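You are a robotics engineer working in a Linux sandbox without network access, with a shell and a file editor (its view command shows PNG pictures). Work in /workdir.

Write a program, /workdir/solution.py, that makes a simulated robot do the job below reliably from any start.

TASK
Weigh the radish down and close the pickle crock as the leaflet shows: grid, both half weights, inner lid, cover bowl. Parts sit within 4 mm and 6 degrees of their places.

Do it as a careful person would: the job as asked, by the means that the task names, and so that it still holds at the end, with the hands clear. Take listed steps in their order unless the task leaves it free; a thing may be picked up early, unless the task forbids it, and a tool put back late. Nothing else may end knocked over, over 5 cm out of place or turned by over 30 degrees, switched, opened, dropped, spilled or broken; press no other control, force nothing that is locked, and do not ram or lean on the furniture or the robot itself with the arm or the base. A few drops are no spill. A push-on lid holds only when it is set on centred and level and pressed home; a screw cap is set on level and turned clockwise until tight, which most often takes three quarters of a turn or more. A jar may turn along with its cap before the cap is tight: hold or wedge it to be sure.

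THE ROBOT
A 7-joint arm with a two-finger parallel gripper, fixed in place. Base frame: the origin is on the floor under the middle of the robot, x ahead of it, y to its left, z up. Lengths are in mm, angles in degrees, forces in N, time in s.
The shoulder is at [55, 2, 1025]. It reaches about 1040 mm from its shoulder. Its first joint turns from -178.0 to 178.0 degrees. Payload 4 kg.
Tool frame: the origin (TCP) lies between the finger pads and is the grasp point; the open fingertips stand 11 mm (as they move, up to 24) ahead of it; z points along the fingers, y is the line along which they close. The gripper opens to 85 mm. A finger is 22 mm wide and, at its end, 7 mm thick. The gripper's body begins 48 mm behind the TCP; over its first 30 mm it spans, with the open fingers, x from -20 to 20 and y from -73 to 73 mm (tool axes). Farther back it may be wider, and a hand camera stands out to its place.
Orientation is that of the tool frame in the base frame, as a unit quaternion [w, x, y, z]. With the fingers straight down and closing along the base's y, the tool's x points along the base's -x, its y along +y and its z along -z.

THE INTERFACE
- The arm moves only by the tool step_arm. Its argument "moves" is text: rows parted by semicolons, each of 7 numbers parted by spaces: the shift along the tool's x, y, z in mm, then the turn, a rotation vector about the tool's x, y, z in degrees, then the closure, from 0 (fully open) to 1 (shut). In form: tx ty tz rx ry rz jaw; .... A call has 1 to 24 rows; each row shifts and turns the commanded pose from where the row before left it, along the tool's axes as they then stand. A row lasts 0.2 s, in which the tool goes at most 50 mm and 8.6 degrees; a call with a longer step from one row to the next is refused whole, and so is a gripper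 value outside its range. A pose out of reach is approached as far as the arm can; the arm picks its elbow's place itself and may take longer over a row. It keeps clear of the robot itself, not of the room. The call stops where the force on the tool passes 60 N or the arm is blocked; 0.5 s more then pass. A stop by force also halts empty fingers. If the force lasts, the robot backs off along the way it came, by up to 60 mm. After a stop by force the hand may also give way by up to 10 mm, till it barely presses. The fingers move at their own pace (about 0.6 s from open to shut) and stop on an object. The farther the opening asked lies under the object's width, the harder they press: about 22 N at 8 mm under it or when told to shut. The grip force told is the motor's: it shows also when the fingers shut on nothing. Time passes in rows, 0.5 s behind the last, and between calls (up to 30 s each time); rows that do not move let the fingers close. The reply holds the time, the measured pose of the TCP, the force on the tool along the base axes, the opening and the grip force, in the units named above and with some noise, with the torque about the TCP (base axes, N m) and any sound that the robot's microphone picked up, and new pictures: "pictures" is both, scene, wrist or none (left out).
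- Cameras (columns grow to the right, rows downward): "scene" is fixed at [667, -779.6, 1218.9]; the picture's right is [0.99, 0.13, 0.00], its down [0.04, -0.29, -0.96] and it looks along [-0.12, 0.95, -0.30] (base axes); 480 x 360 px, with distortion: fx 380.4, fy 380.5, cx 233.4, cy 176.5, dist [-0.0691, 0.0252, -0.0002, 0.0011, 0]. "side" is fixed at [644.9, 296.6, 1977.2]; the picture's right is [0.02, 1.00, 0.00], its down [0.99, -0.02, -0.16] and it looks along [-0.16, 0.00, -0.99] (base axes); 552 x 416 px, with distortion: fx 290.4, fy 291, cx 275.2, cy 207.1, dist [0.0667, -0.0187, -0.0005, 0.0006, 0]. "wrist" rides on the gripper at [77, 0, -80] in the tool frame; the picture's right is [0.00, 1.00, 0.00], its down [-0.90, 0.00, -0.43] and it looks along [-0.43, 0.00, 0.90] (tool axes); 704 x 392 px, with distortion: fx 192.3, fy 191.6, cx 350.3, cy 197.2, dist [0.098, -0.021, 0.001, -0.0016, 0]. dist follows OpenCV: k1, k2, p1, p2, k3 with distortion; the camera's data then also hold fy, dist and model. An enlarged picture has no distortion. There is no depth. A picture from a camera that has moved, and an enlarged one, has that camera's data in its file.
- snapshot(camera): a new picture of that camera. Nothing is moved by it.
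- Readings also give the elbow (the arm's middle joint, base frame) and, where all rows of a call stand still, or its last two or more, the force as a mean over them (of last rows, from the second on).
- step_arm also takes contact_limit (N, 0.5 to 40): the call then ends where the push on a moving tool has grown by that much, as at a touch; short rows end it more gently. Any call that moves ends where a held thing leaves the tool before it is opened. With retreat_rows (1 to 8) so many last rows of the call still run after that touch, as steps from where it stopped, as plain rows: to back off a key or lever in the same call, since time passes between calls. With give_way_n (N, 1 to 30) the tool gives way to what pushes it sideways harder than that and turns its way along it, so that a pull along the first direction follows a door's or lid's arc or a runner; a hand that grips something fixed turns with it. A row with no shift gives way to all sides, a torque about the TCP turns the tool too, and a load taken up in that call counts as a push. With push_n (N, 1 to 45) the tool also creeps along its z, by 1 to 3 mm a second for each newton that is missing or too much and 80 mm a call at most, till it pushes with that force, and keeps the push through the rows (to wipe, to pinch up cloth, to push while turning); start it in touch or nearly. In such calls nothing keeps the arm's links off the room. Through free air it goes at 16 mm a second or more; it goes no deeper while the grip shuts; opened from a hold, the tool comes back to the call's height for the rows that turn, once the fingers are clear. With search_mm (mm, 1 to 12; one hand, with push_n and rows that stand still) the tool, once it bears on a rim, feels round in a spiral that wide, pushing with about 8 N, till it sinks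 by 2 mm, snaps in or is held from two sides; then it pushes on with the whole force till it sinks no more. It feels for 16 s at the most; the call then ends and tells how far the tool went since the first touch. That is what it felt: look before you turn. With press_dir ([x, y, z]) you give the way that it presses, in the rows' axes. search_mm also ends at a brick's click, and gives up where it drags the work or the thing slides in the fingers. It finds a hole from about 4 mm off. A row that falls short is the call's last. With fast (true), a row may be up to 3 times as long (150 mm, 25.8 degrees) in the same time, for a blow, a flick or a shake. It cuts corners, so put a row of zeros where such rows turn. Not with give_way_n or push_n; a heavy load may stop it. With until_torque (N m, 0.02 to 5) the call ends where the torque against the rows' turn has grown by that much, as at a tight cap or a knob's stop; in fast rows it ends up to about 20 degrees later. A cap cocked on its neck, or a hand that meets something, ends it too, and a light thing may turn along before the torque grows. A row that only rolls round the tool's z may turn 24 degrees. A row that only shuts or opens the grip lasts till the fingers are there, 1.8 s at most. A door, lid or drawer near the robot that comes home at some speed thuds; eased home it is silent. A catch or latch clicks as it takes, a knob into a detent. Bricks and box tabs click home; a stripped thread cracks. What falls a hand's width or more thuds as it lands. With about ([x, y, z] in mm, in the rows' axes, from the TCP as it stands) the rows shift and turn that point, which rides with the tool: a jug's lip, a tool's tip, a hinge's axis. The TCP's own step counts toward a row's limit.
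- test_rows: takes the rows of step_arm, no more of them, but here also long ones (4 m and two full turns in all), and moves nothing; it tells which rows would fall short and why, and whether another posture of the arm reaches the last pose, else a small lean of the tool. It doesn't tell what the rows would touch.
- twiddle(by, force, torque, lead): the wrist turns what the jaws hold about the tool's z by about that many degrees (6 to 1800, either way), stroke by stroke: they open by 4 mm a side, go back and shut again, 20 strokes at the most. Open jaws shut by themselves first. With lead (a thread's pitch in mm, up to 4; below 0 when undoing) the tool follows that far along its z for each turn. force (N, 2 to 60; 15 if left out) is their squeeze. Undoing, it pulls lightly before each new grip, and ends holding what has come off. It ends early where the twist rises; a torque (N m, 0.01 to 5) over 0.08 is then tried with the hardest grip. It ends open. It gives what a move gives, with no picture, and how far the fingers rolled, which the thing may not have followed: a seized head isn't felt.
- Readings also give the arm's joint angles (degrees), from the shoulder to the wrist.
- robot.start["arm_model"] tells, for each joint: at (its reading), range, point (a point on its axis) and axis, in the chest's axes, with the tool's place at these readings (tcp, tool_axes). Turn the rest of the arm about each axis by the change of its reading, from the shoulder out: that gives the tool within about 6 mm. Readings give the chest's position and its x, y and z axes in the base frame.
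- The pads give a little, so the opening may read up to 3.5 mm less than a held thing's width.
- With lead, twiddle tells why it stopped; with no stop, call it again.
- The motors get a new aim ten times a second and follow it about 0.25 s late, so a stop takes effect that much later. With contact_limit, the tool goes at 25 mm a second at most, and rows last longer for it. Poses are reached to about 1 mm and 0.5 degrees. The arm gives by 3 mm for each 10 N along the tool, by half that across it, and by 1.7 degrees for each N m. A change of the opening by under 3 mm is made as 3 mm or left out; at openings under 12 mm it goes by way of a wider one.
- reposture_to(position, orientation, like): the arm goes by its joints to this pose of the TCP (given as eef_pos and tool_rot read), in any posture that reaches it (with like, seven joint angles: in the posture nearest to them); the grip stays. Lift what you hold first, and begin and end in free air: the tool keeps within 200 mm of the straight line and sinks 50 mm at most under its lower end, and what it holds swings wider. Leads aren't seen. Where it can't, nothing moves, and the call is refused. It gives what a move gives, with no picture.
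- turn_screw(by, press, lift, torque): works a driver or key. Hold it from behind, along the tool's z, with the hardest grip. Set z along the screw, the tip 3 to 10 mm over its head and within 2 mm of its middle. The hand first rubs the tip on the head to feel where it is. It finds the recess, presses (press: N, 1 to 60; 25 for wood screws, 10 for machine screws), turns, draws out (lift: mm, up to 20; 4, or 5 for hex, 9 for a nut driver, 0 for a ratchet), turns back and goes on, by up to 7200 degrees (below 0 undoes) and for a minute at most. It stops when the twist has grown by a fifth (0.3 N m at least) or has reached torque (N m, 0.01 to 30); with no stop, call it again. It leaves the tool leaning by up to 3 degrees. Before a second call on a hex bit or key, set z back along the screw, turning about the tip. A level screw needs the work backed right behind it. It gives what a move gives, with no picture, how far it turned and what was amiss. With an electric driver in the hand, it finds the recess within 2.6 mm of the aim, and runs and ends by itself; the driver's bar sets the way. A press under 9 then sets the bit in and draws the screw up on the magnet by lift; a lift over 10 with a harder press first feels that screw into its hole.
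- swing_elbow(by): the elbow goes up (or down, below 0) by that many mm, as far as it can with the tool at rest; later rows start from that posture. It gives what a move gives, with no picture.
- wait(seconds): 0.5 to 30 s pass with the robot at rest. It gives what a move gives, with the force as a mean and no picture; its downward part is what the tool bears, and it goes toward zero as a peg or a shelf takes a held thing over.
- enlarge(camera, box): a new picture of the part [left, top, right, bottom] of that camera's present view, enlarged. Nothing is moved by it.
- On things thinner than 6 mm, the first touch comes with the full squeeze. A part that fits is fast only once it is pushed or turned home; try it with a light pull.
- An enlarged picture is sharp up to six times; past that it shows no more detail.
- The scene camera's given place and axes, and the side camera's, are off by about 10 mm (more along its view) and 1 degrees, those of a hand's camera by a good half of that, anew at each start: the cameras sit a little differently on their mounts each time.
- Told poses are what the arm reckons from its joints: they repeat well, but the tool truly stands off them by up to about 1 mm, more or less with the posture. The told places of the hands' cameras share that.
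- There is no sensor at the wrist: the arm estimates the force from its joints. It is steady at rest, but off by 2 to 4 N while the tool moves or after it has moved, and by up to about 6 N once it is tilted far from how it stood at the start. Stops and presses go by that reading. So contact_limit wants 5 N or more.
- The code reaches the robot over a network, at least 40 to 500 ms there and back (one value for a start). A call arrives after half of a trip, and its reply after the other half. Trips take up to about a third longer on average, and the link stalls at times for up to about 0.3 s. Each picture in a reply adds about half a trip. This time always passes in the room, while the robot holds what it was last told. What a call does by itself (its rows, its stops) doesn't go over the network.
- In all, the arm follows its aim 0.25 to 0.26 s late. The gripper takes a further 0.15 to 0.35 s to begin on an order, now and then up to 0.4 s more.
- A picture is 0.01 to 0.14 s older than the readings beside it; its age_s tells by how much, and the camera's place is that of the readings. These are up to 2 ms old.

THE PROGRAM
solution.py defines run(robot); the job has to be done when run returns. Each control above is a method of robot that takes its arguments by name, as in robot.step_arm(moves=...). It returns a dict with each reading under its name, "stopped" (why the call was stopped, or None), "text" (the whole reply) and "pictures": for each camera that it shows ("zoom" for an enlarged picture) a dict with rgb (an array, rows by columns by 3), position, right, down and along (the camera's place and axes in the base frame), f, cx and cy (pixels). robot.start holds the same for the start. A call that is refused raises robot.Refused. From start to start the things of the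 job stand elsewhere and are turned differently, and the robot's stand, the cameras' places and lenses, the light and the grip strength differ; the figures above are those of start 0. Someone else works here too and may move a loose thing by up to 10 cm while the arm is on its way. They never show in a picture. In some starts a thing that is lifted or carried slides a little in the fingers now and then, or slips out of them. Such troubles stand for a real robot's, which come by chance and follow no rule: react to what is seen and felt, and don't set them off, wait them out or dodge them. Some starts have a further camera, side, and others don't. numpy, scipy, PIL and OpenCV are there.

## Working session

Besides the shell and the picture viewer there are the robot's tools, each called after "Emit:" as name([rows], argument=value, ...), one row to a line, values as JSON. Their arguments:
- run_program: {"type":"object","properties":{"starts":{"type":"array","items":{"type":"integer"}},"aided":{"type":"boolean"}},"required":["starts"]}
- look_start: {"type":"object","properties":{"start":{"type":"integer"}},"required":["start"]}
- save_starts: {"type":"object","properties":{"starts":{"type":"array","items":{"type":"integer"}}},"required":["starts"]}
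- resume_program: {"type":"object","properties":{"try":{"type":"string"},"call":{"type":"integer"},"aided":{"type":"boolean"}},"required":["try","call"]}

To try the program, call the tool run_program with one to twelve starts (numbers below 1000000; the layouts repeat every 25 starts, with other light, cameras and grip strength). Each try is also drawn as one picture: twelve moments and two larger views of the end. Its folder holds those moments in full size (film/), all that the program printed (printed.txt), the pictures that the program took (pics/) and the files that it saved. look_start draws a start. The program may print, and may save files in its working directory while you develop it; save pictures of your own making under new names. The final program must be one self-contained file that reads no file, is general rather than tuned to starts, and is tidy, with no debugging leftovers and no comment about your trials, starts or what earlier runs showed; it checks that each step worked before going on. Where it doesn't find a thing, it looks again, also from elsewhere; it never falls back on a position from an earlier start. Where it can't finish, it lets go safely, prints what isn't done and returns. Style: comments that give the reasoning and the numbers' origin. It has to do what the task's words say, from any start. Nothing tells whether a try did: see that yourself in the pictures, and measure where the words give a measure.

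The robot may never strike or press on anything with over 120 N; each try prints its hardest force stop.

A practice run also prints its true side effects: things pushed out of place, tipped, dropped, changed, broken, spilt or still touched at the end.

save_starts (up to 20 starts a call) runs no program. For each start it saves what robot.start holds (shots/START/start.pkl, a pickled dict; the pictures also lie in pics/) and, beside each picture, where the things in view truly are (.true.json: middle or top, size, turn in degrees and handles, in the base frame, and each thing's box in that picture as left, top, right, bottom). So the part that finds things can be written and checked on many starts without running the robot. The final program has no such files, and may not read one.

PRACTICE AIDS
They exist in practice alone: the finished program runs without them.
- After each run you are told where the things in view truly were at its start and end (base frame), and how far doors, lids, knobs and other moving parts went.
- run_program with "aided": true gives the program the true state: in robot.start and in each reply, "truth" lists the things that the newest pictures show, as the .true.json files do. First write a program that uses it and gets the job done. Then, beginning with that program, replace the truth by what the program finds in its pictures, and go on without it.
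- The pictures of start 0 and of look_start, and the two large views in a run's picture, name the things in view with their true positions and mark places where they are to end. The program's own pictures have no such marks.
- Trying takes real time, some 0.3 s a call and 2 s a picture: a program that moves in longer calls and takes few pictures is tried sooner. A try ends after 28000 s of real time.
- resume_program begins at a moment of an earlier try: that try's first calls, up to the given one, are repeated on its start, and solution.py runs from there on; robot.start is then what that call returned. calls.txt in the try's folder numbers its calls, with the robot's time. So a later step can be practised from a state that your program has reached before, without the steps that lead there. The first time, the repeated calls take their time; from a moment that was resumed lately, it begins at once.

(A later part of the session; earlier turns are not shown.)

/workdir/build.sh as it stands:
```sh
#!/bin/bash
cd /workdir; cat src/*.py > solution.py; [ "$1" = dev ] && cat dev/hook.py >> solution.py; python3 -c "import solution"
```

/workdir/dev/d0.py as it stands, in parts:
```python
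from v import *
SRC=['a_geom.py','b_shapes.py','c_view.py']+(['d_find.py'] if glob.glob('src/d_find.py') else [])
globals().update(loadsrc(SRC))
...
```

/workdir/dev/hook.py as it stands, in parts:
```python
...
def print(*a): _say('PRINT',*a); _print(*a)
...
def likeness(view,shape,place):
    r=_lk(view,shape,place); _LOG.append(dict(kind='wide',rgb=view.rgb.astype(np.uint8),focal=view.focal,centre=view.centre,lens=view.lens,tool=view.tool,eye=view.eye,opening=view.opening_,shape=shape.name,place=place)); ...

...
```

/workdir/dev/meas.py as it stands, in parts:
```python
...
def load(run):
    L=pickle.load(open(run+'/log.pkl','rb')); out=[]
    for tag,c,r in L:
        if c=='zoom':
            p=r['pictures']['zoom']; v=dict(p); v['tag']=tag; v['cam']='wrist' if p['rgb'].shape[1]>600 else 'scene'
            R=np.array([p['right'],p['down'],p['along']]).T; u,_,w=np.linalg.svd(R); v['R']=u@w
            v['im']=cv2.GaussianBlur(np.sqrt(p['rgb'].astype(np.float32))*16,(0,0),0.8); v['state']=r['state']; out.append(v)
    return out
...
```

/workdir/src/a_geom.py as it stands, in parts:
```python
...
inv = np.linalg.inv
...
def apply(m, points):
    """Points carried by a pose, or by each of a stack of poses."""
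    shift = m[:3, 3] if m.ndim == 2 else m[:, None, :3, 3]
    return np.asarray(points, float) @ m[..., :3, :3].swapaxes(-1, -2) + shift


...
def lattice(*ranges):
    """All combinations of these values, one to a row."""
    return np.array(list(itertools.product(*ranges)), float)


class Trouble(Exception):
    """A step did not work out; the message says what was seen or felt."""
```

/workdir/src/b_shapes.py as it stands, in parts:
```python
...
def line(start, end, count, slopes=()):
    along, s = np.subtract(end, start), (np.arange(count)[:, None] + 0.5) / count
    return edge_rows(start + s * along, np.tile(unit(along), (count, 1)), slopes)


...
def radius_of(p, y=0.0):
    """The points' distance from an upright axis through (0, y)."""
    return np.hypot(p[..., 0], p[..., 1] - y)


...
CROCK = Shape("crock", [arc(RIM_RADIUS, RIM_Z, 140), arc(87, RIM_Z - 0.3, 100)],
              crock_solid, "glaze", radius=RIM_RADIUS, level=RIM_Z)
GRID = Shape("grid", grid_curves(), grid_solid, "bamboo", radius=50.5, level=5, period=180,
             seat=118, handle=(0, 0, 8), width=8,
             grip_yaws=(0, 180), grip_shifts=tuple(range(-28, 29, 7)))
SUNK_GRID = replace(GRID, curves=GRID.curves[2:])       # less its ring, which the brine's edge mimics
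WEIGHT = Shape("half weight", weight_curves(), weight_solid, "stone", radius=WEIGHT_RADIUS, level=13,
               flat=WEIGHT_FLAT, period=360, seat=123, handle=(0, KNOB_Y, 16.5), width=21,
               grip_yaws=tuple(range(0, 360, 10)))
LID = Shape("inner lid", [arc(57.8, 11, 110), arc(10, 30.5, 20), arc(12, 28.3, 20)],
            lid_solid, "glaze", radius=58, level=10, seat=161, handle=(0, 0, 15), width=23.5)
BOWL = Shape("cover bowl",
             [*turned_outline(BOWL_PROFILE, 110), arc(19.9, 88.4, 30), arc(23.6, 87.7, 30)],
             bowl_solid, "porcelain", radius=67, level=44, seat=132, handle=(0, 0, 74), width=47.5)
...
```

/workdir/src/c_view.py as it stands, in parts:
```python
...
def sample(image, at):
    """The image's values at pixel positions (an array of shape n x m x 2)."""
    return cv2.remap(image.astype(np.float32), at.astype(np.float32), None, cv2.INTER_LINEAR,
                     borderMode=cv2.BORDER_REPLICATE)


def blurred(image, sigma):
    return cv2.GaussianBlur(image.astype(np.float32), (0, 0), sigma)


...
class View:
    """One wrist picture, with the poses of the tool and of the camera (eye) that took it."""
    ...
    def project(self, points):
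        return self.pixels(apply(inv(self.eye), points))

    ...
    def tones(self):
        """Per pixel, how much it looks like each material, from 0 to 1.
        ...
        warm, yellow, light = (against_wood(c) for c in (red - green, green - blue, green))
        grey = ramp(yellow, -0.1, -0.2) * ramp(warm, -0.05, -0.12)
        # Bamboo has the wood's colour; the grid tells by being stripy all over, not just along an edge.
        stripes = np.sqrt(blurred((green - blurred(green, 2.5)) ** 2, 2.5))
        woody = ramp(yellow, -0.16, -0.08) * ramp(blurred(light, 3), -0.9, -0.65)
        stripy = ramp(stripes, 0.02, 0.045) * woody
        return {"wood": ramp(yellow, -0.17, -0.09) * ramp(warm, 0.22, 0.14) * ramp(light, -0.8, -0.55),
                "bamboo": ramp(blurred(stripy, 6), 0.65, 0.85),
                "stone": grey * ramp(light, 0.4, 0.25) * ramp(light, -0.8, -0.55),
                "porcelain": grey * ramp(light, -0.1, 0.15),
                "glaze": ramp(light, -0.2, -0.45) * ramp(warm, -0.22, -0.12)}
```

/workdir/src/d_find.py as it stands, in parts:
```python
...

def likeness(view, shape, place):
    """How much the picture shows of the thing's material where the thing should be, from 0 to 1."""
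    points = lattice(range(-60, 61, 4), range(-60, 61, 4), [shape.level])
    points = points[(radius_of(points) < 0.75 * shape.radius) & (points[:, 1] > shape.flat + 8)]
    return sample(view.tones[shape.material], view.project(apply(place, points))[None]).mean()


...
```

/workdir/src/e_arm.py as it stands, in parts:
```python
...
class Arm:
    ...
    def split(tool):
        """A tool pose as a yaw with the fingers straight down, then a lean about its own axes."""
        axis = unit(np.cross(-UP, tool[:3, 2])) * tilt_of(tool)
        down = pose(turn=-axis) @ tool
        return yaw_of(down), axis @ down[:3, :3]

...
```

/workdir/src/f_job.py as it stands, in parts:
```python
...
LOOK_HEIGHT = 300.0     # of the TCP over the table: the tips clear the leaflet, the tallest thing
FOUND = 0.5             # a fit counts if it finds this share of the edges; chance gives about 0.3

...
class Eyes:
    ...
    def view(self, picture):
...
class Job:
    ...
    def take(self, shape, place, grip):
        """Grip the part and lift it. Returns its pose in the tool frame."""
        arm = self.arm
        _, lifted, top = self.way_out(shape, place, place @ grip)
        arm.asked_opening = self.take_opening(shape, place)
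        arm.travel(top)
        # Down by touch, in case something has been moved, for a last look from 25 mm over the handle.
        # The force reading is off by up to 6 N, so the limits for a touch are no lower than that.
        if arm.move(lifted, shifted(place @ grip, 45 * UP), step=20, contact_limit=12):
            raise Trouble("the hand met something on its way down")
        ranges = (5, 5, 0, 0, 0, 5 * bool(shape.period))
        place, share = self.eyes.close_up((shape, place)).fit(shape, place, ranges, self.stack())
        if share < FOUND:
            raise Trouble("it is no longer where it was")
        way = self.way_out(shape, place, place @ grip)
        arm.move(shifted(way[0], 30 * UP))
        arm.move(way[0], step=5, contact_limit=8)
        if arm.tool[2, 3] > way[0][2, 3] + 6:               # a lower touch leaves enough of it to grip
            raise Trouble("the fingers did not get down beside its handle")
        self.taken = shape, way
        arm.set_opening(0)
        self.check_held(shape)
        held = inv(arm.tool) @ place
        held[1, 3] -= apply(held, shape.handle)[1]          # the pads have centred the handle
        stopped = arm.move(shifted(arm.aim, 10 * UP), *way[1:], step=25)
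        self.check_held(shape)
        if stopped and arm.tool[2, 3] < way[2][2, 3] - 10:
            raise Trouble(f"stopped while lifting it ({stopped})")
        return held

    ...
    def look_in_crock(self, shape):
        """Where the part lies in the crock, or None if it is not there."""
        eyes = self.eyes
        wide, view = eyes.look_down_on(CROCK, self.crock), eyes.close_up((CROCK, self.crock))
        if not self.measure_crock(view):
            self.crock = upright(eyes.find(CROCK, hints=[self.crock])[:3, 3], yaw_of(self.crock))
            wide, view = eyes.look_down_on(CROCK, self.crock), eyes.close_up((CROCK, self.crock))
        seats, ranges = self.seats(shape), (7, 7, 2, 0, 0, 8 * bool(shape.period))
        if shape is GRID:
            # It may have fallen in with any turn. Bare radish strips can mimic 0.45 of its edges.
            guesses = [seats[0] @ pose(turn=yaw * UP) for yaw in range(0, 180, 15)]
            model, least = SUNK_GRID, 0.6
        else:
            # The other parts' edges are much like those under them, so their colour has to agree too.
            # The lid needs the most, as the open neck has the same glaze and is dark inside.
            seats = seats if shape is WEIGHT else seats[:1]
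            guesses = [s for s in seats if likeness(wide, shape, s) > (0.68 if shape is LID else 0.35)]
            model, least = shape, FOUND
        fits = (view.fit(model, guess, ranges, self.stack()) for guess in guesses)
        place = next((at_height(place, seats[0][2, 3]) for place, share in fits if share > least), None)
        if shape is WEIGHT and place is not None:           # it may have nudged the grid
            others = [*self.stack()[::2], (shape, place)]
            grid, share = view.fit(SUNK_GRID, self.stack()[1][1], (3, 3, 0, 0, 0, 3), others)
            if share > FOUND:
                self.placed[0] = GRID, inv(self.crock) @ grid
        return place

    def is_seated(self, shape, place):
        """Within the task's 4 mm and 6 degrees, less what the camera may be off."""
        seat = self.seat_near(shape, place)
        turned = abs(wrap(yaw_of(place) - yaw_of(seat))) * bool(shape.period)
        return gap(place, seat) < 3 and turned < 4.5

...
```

```bash
cd /workdir; ls runs/038_start5018/pics/*.png | sed -n 20,62p | xargs -n1 basename | tr '\n' ' '; echo; awk 'NR>=60 && NR<=105' runs/038_start5018/calls.txt | tr '\n' ';'; cat runs/038_start5018/pics/036*.json
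```

```text
051_zoom.png 055_wrist.png 056_zoom.png 058_wrist.png 061_wrist.png 062_zoom.png 066_zoom.png 073_zoom.png 075_zoom.png 084_wrist.png 085_zoom.png 087_wrist.png 088_zoom.png 092_zoom.png 100_zoom.png 102_zoom.png 110_wrist.png 111_zoom.png 113_wrist.png 115_wrist.png 118_wrist.png 120_wrist.png 122_wrist.png 125_wrist.png 127_wrist.png 128_zoom.png 130_wrist.png 133_wrist.png 135_wrist.png 137_wrist.png 139_wrist.png 142_wrist.png 144_wrist.png 148_wrist.png 150_wrist.png 152_wrist.png 154_wrist.png 156_zoom.png 158_wrist.png 160_wrist.png 163_wrist.png 165_wrist.png 167_wrist.png 
60 134.2 s step_arm;61 137.5 s step_arm;62 139.6 s step_arm;63 141.2 s step_arm;64 143.7 s step_arm;65 145.6 s step_arm;66 145.9 s snapshot;67 146.2 s enlarge;68 151.0 s step_arm;69 151.3 s snapshot;70 152.4 s enlarge;71 156.3 s step_arm;72 163.5 s step_arm;73 163.7 s enlarge;74 164.9 s step_arm;75 167.3 s step_arm;76 168.8 s step_arm;77 172.4 s step_arm;78 176.4 s step_arm;79 176.6 s enlarge;80 177.9 s step_arm;81 178.1 s enlarge;82 179.5 s step_arm;83 182.8 s step_arm;84 185.0 s step_arm;85 186.5 s step_arm;86 188.8 s step_arm;87 190.0 s step_arm;88 190.2 s snapshot;89 190.6 s enlarge;90 191.8 s step_arm;91 192.1 s snapshot;92 195.0 s step_arm;93 195.3 s snapshot;94 198.0 s reposture_to;95 198.2 s snapshot;96 201.5 s step_arm;97 201.8 s snapshot;98 205.0 s step_arm;99 205.3 s snapshot;100 210.8 s step_arm;101 211.0 s snapshot;102 213.1 s step_arm;103 213.3 s snapshot;104 214.4 s enlarge;105 220.0 s reposture_to;cat: 'runs/038_start5018/pics/036*.json': No such file or directory
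```

```bash
cd /workdir; python3 - <<'E'
import cv2,numpy as np
d='runs/038_start5018/pics/'
ims=[]
for n in ('084_wrist','085_zoom','110_wrist','111_zoom'):
    im=cv2.imread(d+n+'.png'); im=(255*(im/255.)**.7).astype(np.uint8)
    im=cv2.resize(im,(int(im.shape[1]*392/im.shape[0]),392)); ims.append(np.pad(im,((0,0),(0,max(0,(704 if 'wrist' in n else 480)-im.shape[1])),(0,0)))[:,:704 if 'wrist' in n else 480])
cv2.imwrite('tmp/m.png',np.vstack([np.hstack(ims[:2]),np.hstack(ims[2:])]))
E
cat runs/038_start5018/pics/110_wrist.json
```

```text
{"position": [426.5, 503.2, 1119.2], "right": [0.8096, -0.5871, 0.0032], "down": [-0.5325, -0.732, 0.4248], "along": [-0.247, -0.3457, -0.9053], "f": 192.3, "cx": 350.3, "cy": 197.2, "fy": 191.6, "dist": [0.098, -0.021, 0.001, -0.0016, 0], "model": "radial", "age_s": 0.071}
```

View /workdir/tmp/m.png

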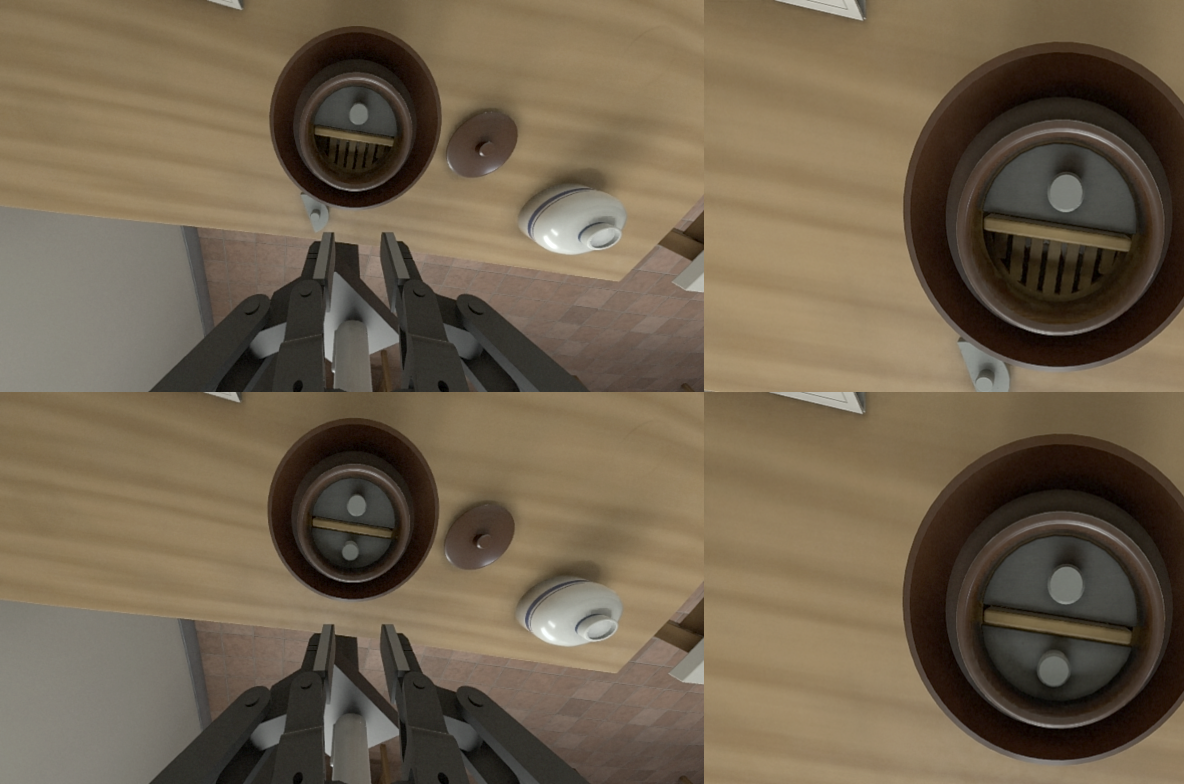

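```bash
cd /workdir; ./build.sh dev
```

```text
(no output)
```

Emit:
run_program(starts=[5018], aided=true)

```text
start 5018: the program ran to its end; ended at 739 s after 394 calls; force stops 0; side effects: none; picture: runs/039_start5018/film.png
truly, at the start (base frame, mm): bamboo grid middle [236.0, 628.0, 754.0], turned 177.0 degrees; half weight middle [245.0, 384.0, 756.0], turned -113.0 degrees; half weight middle [45.0, 673.0, 756.0], turned -74.0 degrees; inner lid middle [573.0, 312.0, 755.0], turned -8.0 degrees; cover bowl middle [643.0, 86.0, 784.0], turned -96.0 degrees
truly, at the end (base frame, mm): bamboo grid middle [409.0, 481.0, 872.0], turned -45.0 degrees; half weight middle [245.0, 380.0, 756.0], turned -95.0 degrees; half weight middle [389.0, 460.0, 879.0], turned 135.0 degrees; inner lid middle [573.0, 312.0, 755.0], turned -8.0 degrees; cover bowl middle [643.0, 86.0, 784.0], turned -96.0 degrees; pickle crock middle [410.0, 481.0, 824.0], turned -45.0 degrees
The half weight stopped 32 mm over its seat.
The half weight stopped 32 mm over its seat.
The half weight stopped 32 mm over its seat.
The half weight stopped 32 mm over its seat.
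Trouble with the half weight: it would not go down into its seat.
The half weight stopped 33 mm over its seat.
The half weight stopped 32 mm over its seat.
The half weight stopped 33 mm over its seat.
The half weight stopped 32 mm over its seat.
Trouble with the half weight: it would not go down into its seat.
The half weight stopped 32 mm over its seat.
The half weight stopped 32 mm over its seat.
The half weight stopped 32 mm over its seat.
The half weight stopped 32 mm over its seat.
Trouble with the half weight: it would not go down into its seat.
The half weight stopped 32 mm over its seat.
The half weight stopped 32 mm over its seat.
The half weight stopped 32 mm over its seat.
The half weight stopped 32 mm over its seat.
Trouble with the half weight: it would not go down into its seat.
The half weight stopped 32 mm over its seat.
The half weight stopped 32 mm over its seat.
The half weight stopped 32 mm over its seat.
The half weight stopped 32 mm over its seat.
Trouble with the half weight: it would not go down into its seat.
The half weight stopped 33 mm over its seat.
The half weight stopped 32 mm over its seat.
The half weight stopped 32 mm over its seat.
The half weight stopped 33 mm over its seat.
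Trouble with the half weight: it would not go down into its seat.
The half weight stopped 32 mm over its seat.
The half weight stopped 32 mm over its seat.
The half weight stopped 33 mm over its seat.
The half weight stopped 33 mm over its seat.
Trouble with the half weight: it would not go down into its seat.
Not done, as the half weight could not be seated. Not in place: half weight, half weight, inner lid, cover bowl.
```

```bash
cd /workdir; d=$(ls -d runs/*_start5018 | tail -1); echo $d; grep -E 'likeness|is_seated' $d/dev.txt | head -8 | cut -c1-120; python3 - <<'E'
import glob,re,collections,numpy as np
V=collections.defaultdict(list)
for f in sorted(glob.glob('/workdir/runs/0[23]*/dev.txt')):
    if re.search(r'start9\d{5}\b',f): continue
    for l in open(f):
        m=re.match(r'likeness (.*) ([\d.]+)$',l)
        if m: V[m.group(1)].append(float(m.group(2)))
for k,v in V.items(): print(k,len(v),np.histogram(v,np.arange(0,1.06,.05))[0].tolist())
E
```

```text
runs/039_start5018
is_seated ('grid', '[  0.3   0.7 118. ] yaw 0.3 tilt 0.0', 'off seat', '[0.3 0.7 0. ] yaw 0.3 tilt 0.0', True)
likeness half weight 0.31
likeness half weight 0.00
likeness half weight 0.31
likeness half weight 0.00
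likeness half weight 0.30
likeness half weight 0.00
likeness half weight 0.31
half weight 302 [141, 0, 0, 0, 0, 3, 5, 0, 0, 1, 6, 2, 3, 9, 9, 12, 32, 23, 56, 0, 0]
inner lid 87 [0, 0, 0, 0, 0, 0, 0, 9, 2, 0, 0, 0, 0, 0, 0, 0, 0, 7, 59, 10, 0]
cover bowl 81 [0, 4, 0, 0, 0, 0, 0, 0, 0, 0, 0, 0, 0, 0, 0, 13, 22, 39, 3, 0, 0]
```

```bash
cd /workdir; cat > dev/q1.py <<'E'
import sys,pickle,glob,re,collections
exec(''.join(open(f).read() for f in sorted(glob.glob('/workdir/src/*.py'))))
S=collections.defaultdict(list); W=[]
def mk(e):
    v=View(dict(rgb=e['rgb'],f=e['focal'][0],fy=e['focal'][1],cx=e['centre'][0],cy=e['centre'][1],dist=e['lens']),e['tool'],inv(e['tool'])@e['eye'],e['opening']); return v
SH={s.name:s for s in (GRID,WEIGHT,LID,BOWL,CROCK)}
for f in sorted(glob.glob('/workdir/runs/0[23]*/fits.pkl')):
    run_=f.split('/')[-2]
    if int(run_[:3])<22 or re.search(r'start9[0-2]\d{4}$',run_): continue
    for n,e in enumerate(pickle.load(open(f,'rb'))):
        if e.get('kind')=='wide':
            v=mk(e); sh=SH[e['shape']]
            red,green,blue=np.log(blurred(v.rgb,1.0)+4).transpose(2,0,1)
            lit=green>np.percentile(green,35); bare=lit&(np.abs(green-blue-np.percentile((green-blue)[lit],88)+0.03)<0.08)
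            pts=lattice(range(-60,61,4),range(-60,61,4),[sh.level]); pts=pts[(radius_of(pts)<0.75*sh.radius)&(pts[:,1]>sh.flat+8)]
            at=v.project(apply(e['place'],pts))[None]
            W.append((run_,sh.name,likeness(v,sh,e['place']),*[np.median(sample(c,at))-np.median(c[bare]) for c in (red-green,green-blue,green)]))
        else: S[e['shape'],tuple(e['ranges'])].append((round(e['share'],2),run_,n))
for k,v in sorted(S.items()):
    v.sort(); print(k[0],k[1],len(v),np.histogram([x[0] for x in v],np.arange(0,1.11,.1))[0].tolist())
pickle.dump((dict(S),W),open('tmp/q1.pkl','wb'))
for name,th in (('half weight',.1),('inner lid',.68),('cover bowl',.35)):
    for pos in (1,0):
        a=np.array([w[2:] for w in W if w[1]==name and (w[2]>th)==pos]); print(name,pos,len(a),'like,warm,yellow,light min',a.min(0).round(2),'max',a.max(0).round(2))
E
python3 dev/q1.py
```

```text
cover bowl (2.5, 0, 16, 0, 0, 0) 159 [0, 0, 0, 0, 0, 0, 10, 75, 72, 2, 0]
cover bowl (5, 5, 0, 0, 0, 0) 86 [0, 0, 0, 0, 0, 0, 0, 2, 27, 57, 0]
cover bowl (7, 7, 2, 0, 0, 0) 79 [0, 0, 0, 0, 0, 0, 0, 0, 21, 58, 0]
cover bowl (12, 12, 0, 0, 0, 0) 85 [0, 0, 0, 0, 0, 0, 0, 1, 10, 73, 1]
crock (6, 6, 0, 0, 0, 0) 1373 [1, 5, 4, 0, 0, 2, 6, 11, 63, 380, 901]
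crock (12, 12, 20, 0, 0, 0) 97 [0, 0, 0, 0, 0, 0, 0, 0, 0, 36, 61]
fingers (1.5, 1.5, 2, 1.2, 1.2, 1.2) 81 [0, 0, 0, 0, 0, 0, 0, 0, 0, 38, 43]
fingers (16, 16, 36, 0, 0, 0) 81 [0, 0, 0, 0, 0, 0, 0, 0, 22, 41, 18]
grid (2.5, 0, 16, 0, 0, 15) 174 [0, 0, 0, 0, 0, 0, 0, 4, 108, 62, 0]
grid (3, 3, 0, 0, 0, 3) 160 [0, 0, 0, 0, 0, 0, 9, 31, 35, 61, 24]
grid (5, 5, 0, 0, 0, 5) 105 [4, 11, 1, 0, 0, 0, 0, 0, 15, 74, 0]
grid (7, 7, 2, 0, 0, 8) 369 [0, 0, 26, 120, 116, 26, 0, 6, 41, 33, 1]
grid (12, 12, 0, 0, 0, 15) 105 [0, 0, 0, 0, 0, 0, 0, 0, 34, 71, 0]
half weight (0.0, 0, 16, 0, 0, 15) 53 [0, 0, 0, 1, 6, 18, 11, 11, 4, 2, 0]
half weight (2.5, 0, 16, 0, 0, 15) 344 [0, 0, 0, 0, 0, 1, 4, 3, 5, 321, 10]
half weight (5, 5, 0, 0, 0, 5) 209 [5, 4, 2, 0, 0, 0, 0, 1, 5, 190, 2]
half weight (7, 7, 2, 0, 0, 8) 160 [0, 0, 0, 0, 0, 0, 4, 10, 116, 30, 0]
half weight (12, 12, 0, 0, 0, 15) 207 [0, 0, 0, 0, 0, 0, 2, 7, 13, 183, 2]
inner lid (2.5, 0, 16, 0, 0, 0) 157 [0, 0, 0, 0, 0, 0, 1, 7, 82, 67, 0]
inner lid (5, 5, 0, 0, 0, 0) 86 [1, 1, 0, 0, 0, 0, 0, 0, 14, 70, 0]
inner lid (7, 7, 2, 0, 0, 0) 78 [0, 0, 0, 0, 0, 0, 0, 0, 0, 72, 6]
inner lid (12, 12, 0, 0, 0, 0) 93 [0, 0, 0, 0, 0, 0, 0, 0, 16, 77, 0]
half weight 1 168 like,warm,yellow,light min [ 0.3  -0.24 -0.34 -0.87] max [ 0.95 -0.2  -0.29 -0.24]
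half weight 0 155 like,warm,yellow,light min [ 0.   -0.01  0.02 -1.75] max [ 0.01  0.14  0.25 -0.66]
inner lid 1 78 like,warm,yellow,light min [ 0.84  0.06 -0.18 -1.05] max [ 0.98  0.12 -0.09 -0.76]
inner lid 0 15 like,warm,yellow,light min [ 0.36 -0.21 -0.31 -0.79] max [ 0.44 -0.2  -0.27 -0.61]
cover bowl 1 79 like,warm,yellow,light min [ 0.75 -0.22 -0.33  0.14] max [ 0.91 -0.2  -0.3   0.35]
cover bowl 0 7 like,warm,yellow,light min [ 0.03  0.06 -0.17 -0.97] max [ 0.12  0.1  -0.11 -0.75]
```

```bash
cd /workdir; python3 - <<'E'
def edit(fn,pairs):
    s=open(fn).read()
    for a,b in pairs:
        assert s.count(a)==1,(fn,a,s.count(a))
        s=s.replace(a,b)
    open(fn,'w').write(s)
edit('src/c_view.py',[
('''                "stone": grey *''','''                "grey": grey,
                "stone": grey *'''),
])
edit('src/d_find.py',[
('''def likeness(view, shape, place):
    """How much the picture shows of the thing's material where the thing should be, from 0 to 1."""
''','''def greyness(view, shape, place):
    """The share of grey or white, however shaded, in the picture where the thing should be."""
'''),
('''view.tones[shape.material], view.project(apply(place, points))''','''view.tones["grey"], view.project(apply(place, points))'''),
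])
edit('src/f_job.py',[
('''            # The other parts' edges are much like those under them, so their colour has to agree too.
            # The lid needs the most, as the open neck has the same glaze and is dark inside.
''','''            # The other parts' edges are much like those under them, so their hue has to agree too.
            # Each changes what shows: brown grid, grey weights, brown lid, white bowl. The bar and
            # the neck's wall take up to half of the weights' area, so a quarter of grey is the line.
'''),
('''likeness(wide, shape, s) > (0.68 if shape is LID else 0.35)]''','''(greyness(wide, shape, s) > 0.25) == (shape is not LID)]'''),
])
s=open('dev/hook.py').read().replace('likeness','greyness'); open('dev/hook.py','w').write(s)
s=open('dev/q1.py').read()
s=s.replace("likeness(v,sh,e['place'])","greyness(v,sh,e['place'])").replace("(('half weight',.1),('inner lid',.68),('cover bowl',.35))","(('half weight',.25),('inner lid',.25),('cover bowl',.25))").replace("    v.sort(); print(","    v.sort(); 0 and print(")
open('dev/q1.py','w').write(s)
E
python3 dev/q1.py; python3 - <<'E'
import pickle,collections,glob,re
S,W=pickle.load(open('/workdir/tmp/q1.pkl','rb'))
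f=lambda k,lo,hi:[(float(a),b[4:],c) for a,b,c in S[k] if lo<a<hi]
print('crock',f(('crock',(6,6,0,0,0,0)),.3,.72))
print('weight held',f(('half weight',(2.5,0,16,0,0,15)),.3,.7))
print('weight in',f(('half weight',(7,7,2,0,0,8)),.3,.7))
print('weight table',f(('half weight',(12,12,0,0,0,15)),.3,.72))
print('bowl held',f(('cover bowl',(2.5,0,16,0,0,0)),.3,.66))
g=collections.defaultdict(list)
for a,b,c in S['grid',(7,7,2,0,0,8)]: g[b].append((c,a))
print('empty max',sorted(round(float(max([a for c,a in v if a<.6],default=0)),2) for v in g.values() if len(v)>=12))
print('grid in min',sorted(float(a) for a,b,c in S['grid',(7,7,2,0,0,8)] if a>=.6)[:10])
print('extra surveys',[(f.split('/')[-2],open(f).read().count('reposture')) for f in sorted(glob.glob('/workdir/runs/0[23]*/dev.txt')) if open(f).read().count('reposture')>1 and int(f.split('/')[-2][:3])>=22 and not re.search(r'start9\d{5}\b',f)])
E
```

```text
half weight 1 168 like,warm,yellow,light min [ 0.97 -0.24 -0.34 -0.87] max [ 1.   -0.2  -0.29 -0.24]
half weight 0 155 like,warm,yellow,light min [ 0.   -0.01  0.02 -1.75] max [ 0.01  0.14  0.25 -0.66]
inner lid 1 15 like,warm,yellow,light min [ 0.66 -0.21 -0.31 -0.79] max [ 0.75 -0.2  -0.27 -0.61]
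inner lid 0 78 like,warm,yellow,light min [ 0.02  0.06 -0.18 -1.05] max [ 0.15  0.12 -0.09 -0.76]
cover bowl 1 79 like,warm,yellow,light min [ 1.   -0.22 -0.33  0.14] max [ 1.   -0.2  -0.3   0.35]
cover bowl 0 7 like,warm,yellow,light min [ 0.09  0.06 -0.17 -0.97] max [ 0.2   0.1  -0.11 -0.75]
crock [(0.56, 'start3005', 24), (0.59, 'start261746', 32), (0.63, 'start943103', 39), (0.64, 'start3005', 22), (0.65, 'start930141', 42), (0.67, 'start4010', 16), (0.67, 'start933107', 51), (0.7, 'start261746', 30)]
weight held [(0.56, 'start3015', 28), (0.64, 'start3015', 30), (0.67, 'start81728', 48), (0.68, 'start3015', 32), (0.69, 'start81728', 50)]
weight in [(0.64, 'start943103', 61), (0.68, 'start3016', 20), (0.69, 'start81728', 32)]
weight table [(0.66, 'start3010', 26), (0.69, 'start3008', 16), (0.71, 'start3002', 11)]
bowl held [(0.62, 'start943103', 108), (0.65, 'start4017', 45)]
empty max [0.37, 0.38, 0.38, 0.39, 0.39, 0.39, 0.39, 0.4, 0.41, 0.43, 0.47, 0.47, 0.47, 0.48, 0.48, 0.48, 0.49, 0.5, 0.54, 0.54, 0.56]
grid in min [0.72, 0.74, 0.75, 0.75, 0.78, 0.78, 0.8, 0.81, 0.81, 0.81]
extra surveys [('024_start3016', 2), ('030_start4016', 2), ('030_start4022', 2), ('036_start211741', 2), ('036_start271747', 2), ('039_start5018', 2)]
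```

```bash
cd /workdir; for r in 030_start4022 036_start211741; do grep -E 'reposture|inspect' runs/$r/dev.txt | cut -c1-110; done; python3 - <<'E'
import cv2,numpy as np,glob
ims=[]
for r,n in (('036_start261746',32),('023_start3005',24),('024_start3015',28)):
    im=cv2.imread(f'/workdir/runs/{r}/fit{n:03d}.jpg'); ims.append(cv2.resize(im,(int(im.shape[1]*340/im.shape[0]),340)))
im=np.hstack(ims); cv2.imwrite('/workdir/tmp/m.png',im); print(im.shape)
E
```

```text
reposture None
inspect ('crock', array([375., 446., 740.]), '[375.2 446.6 740.3] yaw 0.0 tilt 0.0')
inspect ('grid', array([129., 452., 740.]), '[124.5 439.5 740.3] yaw 110.4 tilt 0.0')
inspect ('half weight', array([201., 575., 740.]), '[200.7 574.5 740.3] yaw -156.8 tilt 0.0')
inspect ('half weight', array([  6., 767., 740.]), '[  7.8 767.7 740.3] yaw -145.6 tilt 0.0')
reposture None
inspect ('inner lid', array([462., 243., 740.]), '[457.  239.2 740.3] yaw 0.0 tilt 0.0')
inspect ('cover bowl', array([585.,  27., 740.]), '[585.8  28.1 740.3] yaw 0.0 tilt 0.0')
reposture None
inspect ('crock', array([444., 446., 740.]), '[445.6 445.7 740.1] yaw 0.0 tilt 0.0')
inspect ('grid', array([330., 617., 740.]), '[331.4 618.6 740.1] yaw 46.0 tilt 0.0')
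inspect ('half weight', array([204., 572., 740.]), '[204.6 570.9 740.1] yaw 88.3 tilt 0.0')
inspect ('half weight', array([ 60., 761., 740.]), '[ 60.3 760.6 740.1] yaw 148.4 tilt 0.0')
reposture None
inspect ('inner lid', array([637., 370., 740.]), '[639.7 370.9 740.1] yaw 0.0 tilt 0.0')
inspect ('cover bowl', array([682., 172., 740.]), '[682.1 172.5 740.1] yaw 0.0 tilt 0.0')
(340, 1839, 3)
```

View /workdir/tmp/m.png

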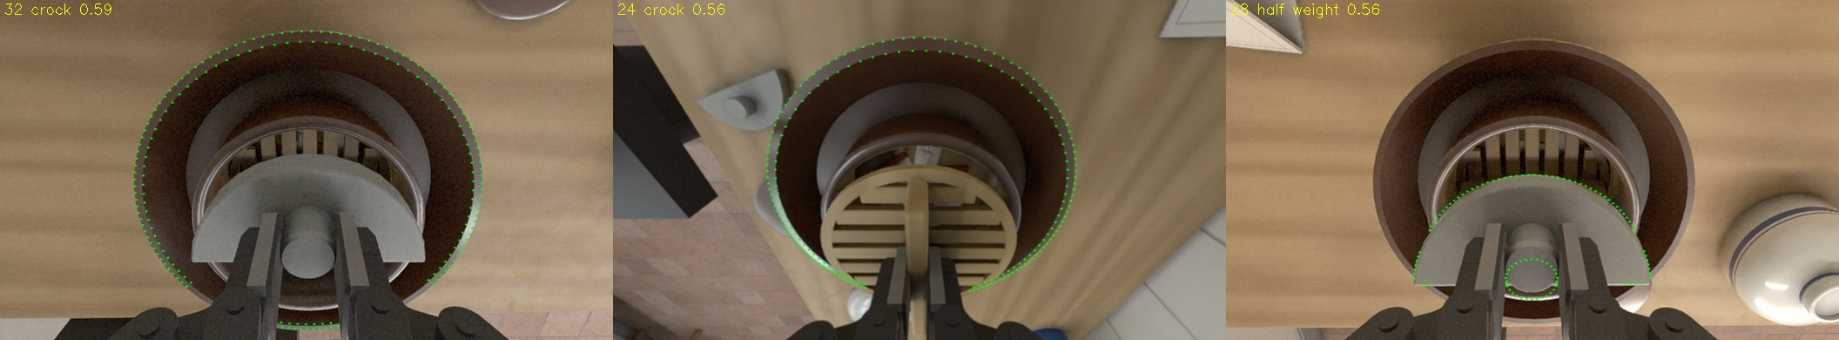

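```bash
cd /workdir; python3 - <<'E'
def edit(fn,pairs):
    s=open(fn).read()
    for a,b in pairs:
        assert s.count(a)==1,(fn,a,s.count(a))
        s=s.replace(a,b)
    open(fn,'w').write(s)
edit('src/f_job.py',[
('''            # Each changes what shows: brown grid, grey weights, brown lid, white bowl. The bar and
            # the neck's wall take up to half of the weights' area, so a quarter of grey is the line.
''','''            # Each changes what shows: brown grid, grey weights, brown lid, white bowl. Highlights
            # make up to a fifth of the lid look grey; the weights fill two thirds of its area.
'''),
('''            guesses = [s for s in seats if (greyness(wide, shape, s) > 0.25) == (shape is not LID)]''',
 '''            guesses = [s for s in seats if (greyness(wide, shape, s) > 0.45) == (shape is not LID)]'''),
('''            # It may have fallen in with any turn. Bare radish strips can mimic 0.45 of its edges.
''','''            # It may have fallen in with any turn. Bare radish strips can mimic 0.55 of its edges.
'''),
('''model, least = SUNK_GRID, 0.6''','''model, least = SUNK_GRID, 0.64'''),
('''FOUND = 0.5             # a fit''','''FOUND = 0.42            # a fit'''),
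('''            if share < FOUND:
                raise Trouble("it does not show between''','''            if share < 0.5:                     # a poorer match means a bad grip, which is best made anew
                raise Trouble("it does not show between'''),
('''        """Within the task's 4 mm and 6 degrees, less what the camera may be off."""''',
 '''        """Within the task's 4 mm and 6 degrees, less what the camera and the seat may be off."""'''),
('''turned < 4.5''','''turned < 3.5'''),
])
E
./build.sh dev; awk 'length>106{print FILENAME": "FNR": "length}' src/*.py
```

```text
(no output)
```

Emit:
run_program(starts=[5018,903118], aided=true)

```text
start 5018: the program ran to its end; ended at 268 s after 134 calls; force stops 0; side effects: none; picture: runs/040_start5018/film.png
truly, at the start (base frame, mm): bamboo grid middle [236.0, 628.0, 754.0], turned 177.0 degrees; half weight middle [245.0, 384.0, 756.0], turned -113.0 degrees; half weight middle [45.0, 673.0, 756.0], turned -74.0 degrees; inner lid middle [573.0, 312.0, 755.0], turned -8.0 degrees; cover bowl middle [643.0, 86.0, 784.0], turned -96.0 degrees
truly, at the end (base frame, mm): bamboo grid middle [410.0, 480.0, 872.0], turned -45.0 degrees; half weight middle [431.0, 502.0, 879.0], turned -45.0 degrees; half weight middle [390.0, 460.0, 879.0], turned 135.0 degrees; inner lid middle [410.0, 481.0, 916.0], turned 9.0 degrees; cover bowl middle [410.0, 482.0, 916.0], turned -53.0 degrees; pickle crock middle [410.0, 481.0, 824.0], turned -45.0 degrees
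Trouble with the half weight: it is no longer where it was.
The radish is weighed down and the crock is closed.

start 903118: the program ran to its end; ended at 330 s after 206 calls; force stops 0; side effects: none; picture: runs/040_start903118/film.png
truly, at the start (base frame, mm): bamboo grid middle [236.0, 628.0, 754.0], turned 177.0 degrees; half weight middle [245.0, 384.0, 756.0], turned -113.0 degrees; half weight middle [45.0, 673.0, 756.0], turned -74.0 degrees; inner lid middle [573.0, 312.0, 755.0], turned -8.0 degrees; cover bowl middle [643.0, 86.0, 784.0], turned -96.0 degrees; pickle crock middle [410.0, 481.0, 824.0], turned -45.0 degrees
truly, at the end (base frame, mm): bamboo grid middle [410.0, 480.0, 872.0], turned -51.0 degrees; half weight middle [431.0, 499.0, 879.0], turned -51.0 degrees; half weight middle [388.0, 465.0, 879.0], turned 129.0 degrees; inner lid middle [409.0, 481.0, 916.0], turned 8.0 degrees; cover bowl middle [410.0, 482.0, 916.0], turned -53.0 degrees; pickle crock middle [410.0, 481.0, 824.0], turned -45.0 degrees
DROP grid 2 [([-2.0, 3.0, 132.0], 0)]
Trouble with the grid: forced.
DROP half weight 2 [([46.0, 187.0, 16.0], 0), ([-0.0, 28.0, 139.0], 0)]
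Trouble with the half weight: forced.
DROP half weight 3 [([-3.0, -24.0, 139.0], 0), ([3.0, 29.0, 139.0], 0)]
Trouble with the half weight: forced.
DROP inner lid 0 [([-0.0, 1.0, 176.0], 0)]
Trouble with the inner lid: forced.
DROP cover bowl 1 [([-1.0, 2.0, 176.0], 0)]
Trouble with the cover bowl: forced.
The radish is weighed down and the crock is closed.
```

```bash
cd /workdir; grep -E 'is_seated|PRINT DROP|fit[0-9]+ grid.* 85[0-9]\.|greyness' runs/040_start903118/dev.txt | cut -c1-200 | sed 's/moved.*ERR/ERR/' | head -32; grep greyness runs/040_start5018/dev.txt | tr '\n' ';'
```

```text
PRINT DROP grid 2 [([-2.0, 3.0, 132.0], 0)]
  fit6 grid [410.6 481.1 856.4] yaw 130.7 tilt 0.0 share 0.98 180 ERR [ 0.6  1.1 -1.6] dyaw -0.3 ttilt 0
  fit7 grid [410.3 481.  858. ] yaw 130.7 tilt 0.0 share 0.89 238 ERR [0.3 1.  0. ] dyaw -0.3 ttilt 0
  fit13 grid [409.2 482.9 856.3] yaw 134.5 tilt 0.0 share 0.97 180 ERR [ 0.2  0.9 -1.7] dyaw -0.5 ttilt 0
is_seated ('grid', '[  1.1   1.  118. ] yaw -0.0 tilt 0.0', 'off seat', '[1.1 1.  0. ] yaw -0.0 tilt 0.0', True)
PRINT DROP half weight 2 [([46.0, 187.0, 16.0], 0), ([-0.0, 28.0, 139.0], 0)]
greyness half weight 0.95
greyness half weight 0.00
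  fit20 grid [411.  481.9 858. ] yaw 128.7 tilt 0.0 share 0.76 120 ERR [0.  0.9 0. ] dyaw -0.3 ttilt 0
greyness half weight 0.97
greyness half weight 0.00
  fit30 grid [411.1 482.5 858. ] yaw 128.1 tilt 0.0 share 0.82 120 ERR [0.1 1.5 0. ] dyaw -0.9 ttilt 0
is_seated ('half weight', '[  0.7   2.5 123. ] yaw -6.2 tilt 0.0', 'off seat', '[0.4 1.6 0. ] yaw 0.1 tilt 0.0', True)
PRINT DROP half weight 3 [([-3.0, -24.0, 139.0], 0), ([3.0, 29.0, 139.0], 0)]
greyness half weight 1.00
  fit36 grid [410.4 481.7 858. ] yaw 128.6 tilt 0.0 share 0.62 60 ERR [-0.6  1.7  0. ] dyaw -0.4 ttilt 0
greyness half weight 1.00
  fit45 grid [410.7 481.9 858. ] yaw 128.0 tilt 0.0 share 0.77 60 ERR [0.7 1.9 0. ] dyaw -1.0 ttilt 0
is_seated ('half weight', '[  0.6   0.6 123. ] yaw 174.1 tilt 0.0', 'off seat', '[-0.5 -1.4  0. ] yaw 0.6 tilt 0.0', True)
PRINT DROP inner lid 0 [([-0.0, 1.0, 176.0], 0)]
greyness inner lid 0.07
greyness inner lid 0.05
is_seated ('inner lid', '[  0.2   0.8 161. ] yaw 0.0 tilt 0.0', 'off seat', '[0.2 0.8 0. ] yaw 0.0 tilt 0.0', True)
PRINT DROP cover bowl 1 [([-1.0, 2.0, 176.0], 0)]
greyness cover bowl 1.00
greyness cover bowl 1.00
is_seated ('cover bowl', '[  0.4  -0.8 132. ] yaw 0.0 tilt 0.0', 'off seat', '[ 0.4 -0.8  0. ] yaw 0.0 tilt 0.0', True)
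greyness half weight 0.98;greyness half weight 0.00;greyness half weight 0.00;greyness half weight 0.98;greyness inner lid 0.05;greyness cover bowl 1.00;
```

```bash
cd /workdir; ./build.sh; grep -cE 'development|pickle as|open\(|_say|truth|likeness' solution.py; md5sum solution.py; cp solution.py old/final_candidate.py
```

```text
0
6542b69efc69aedcbf32b1674653d6e6  solution.py
```

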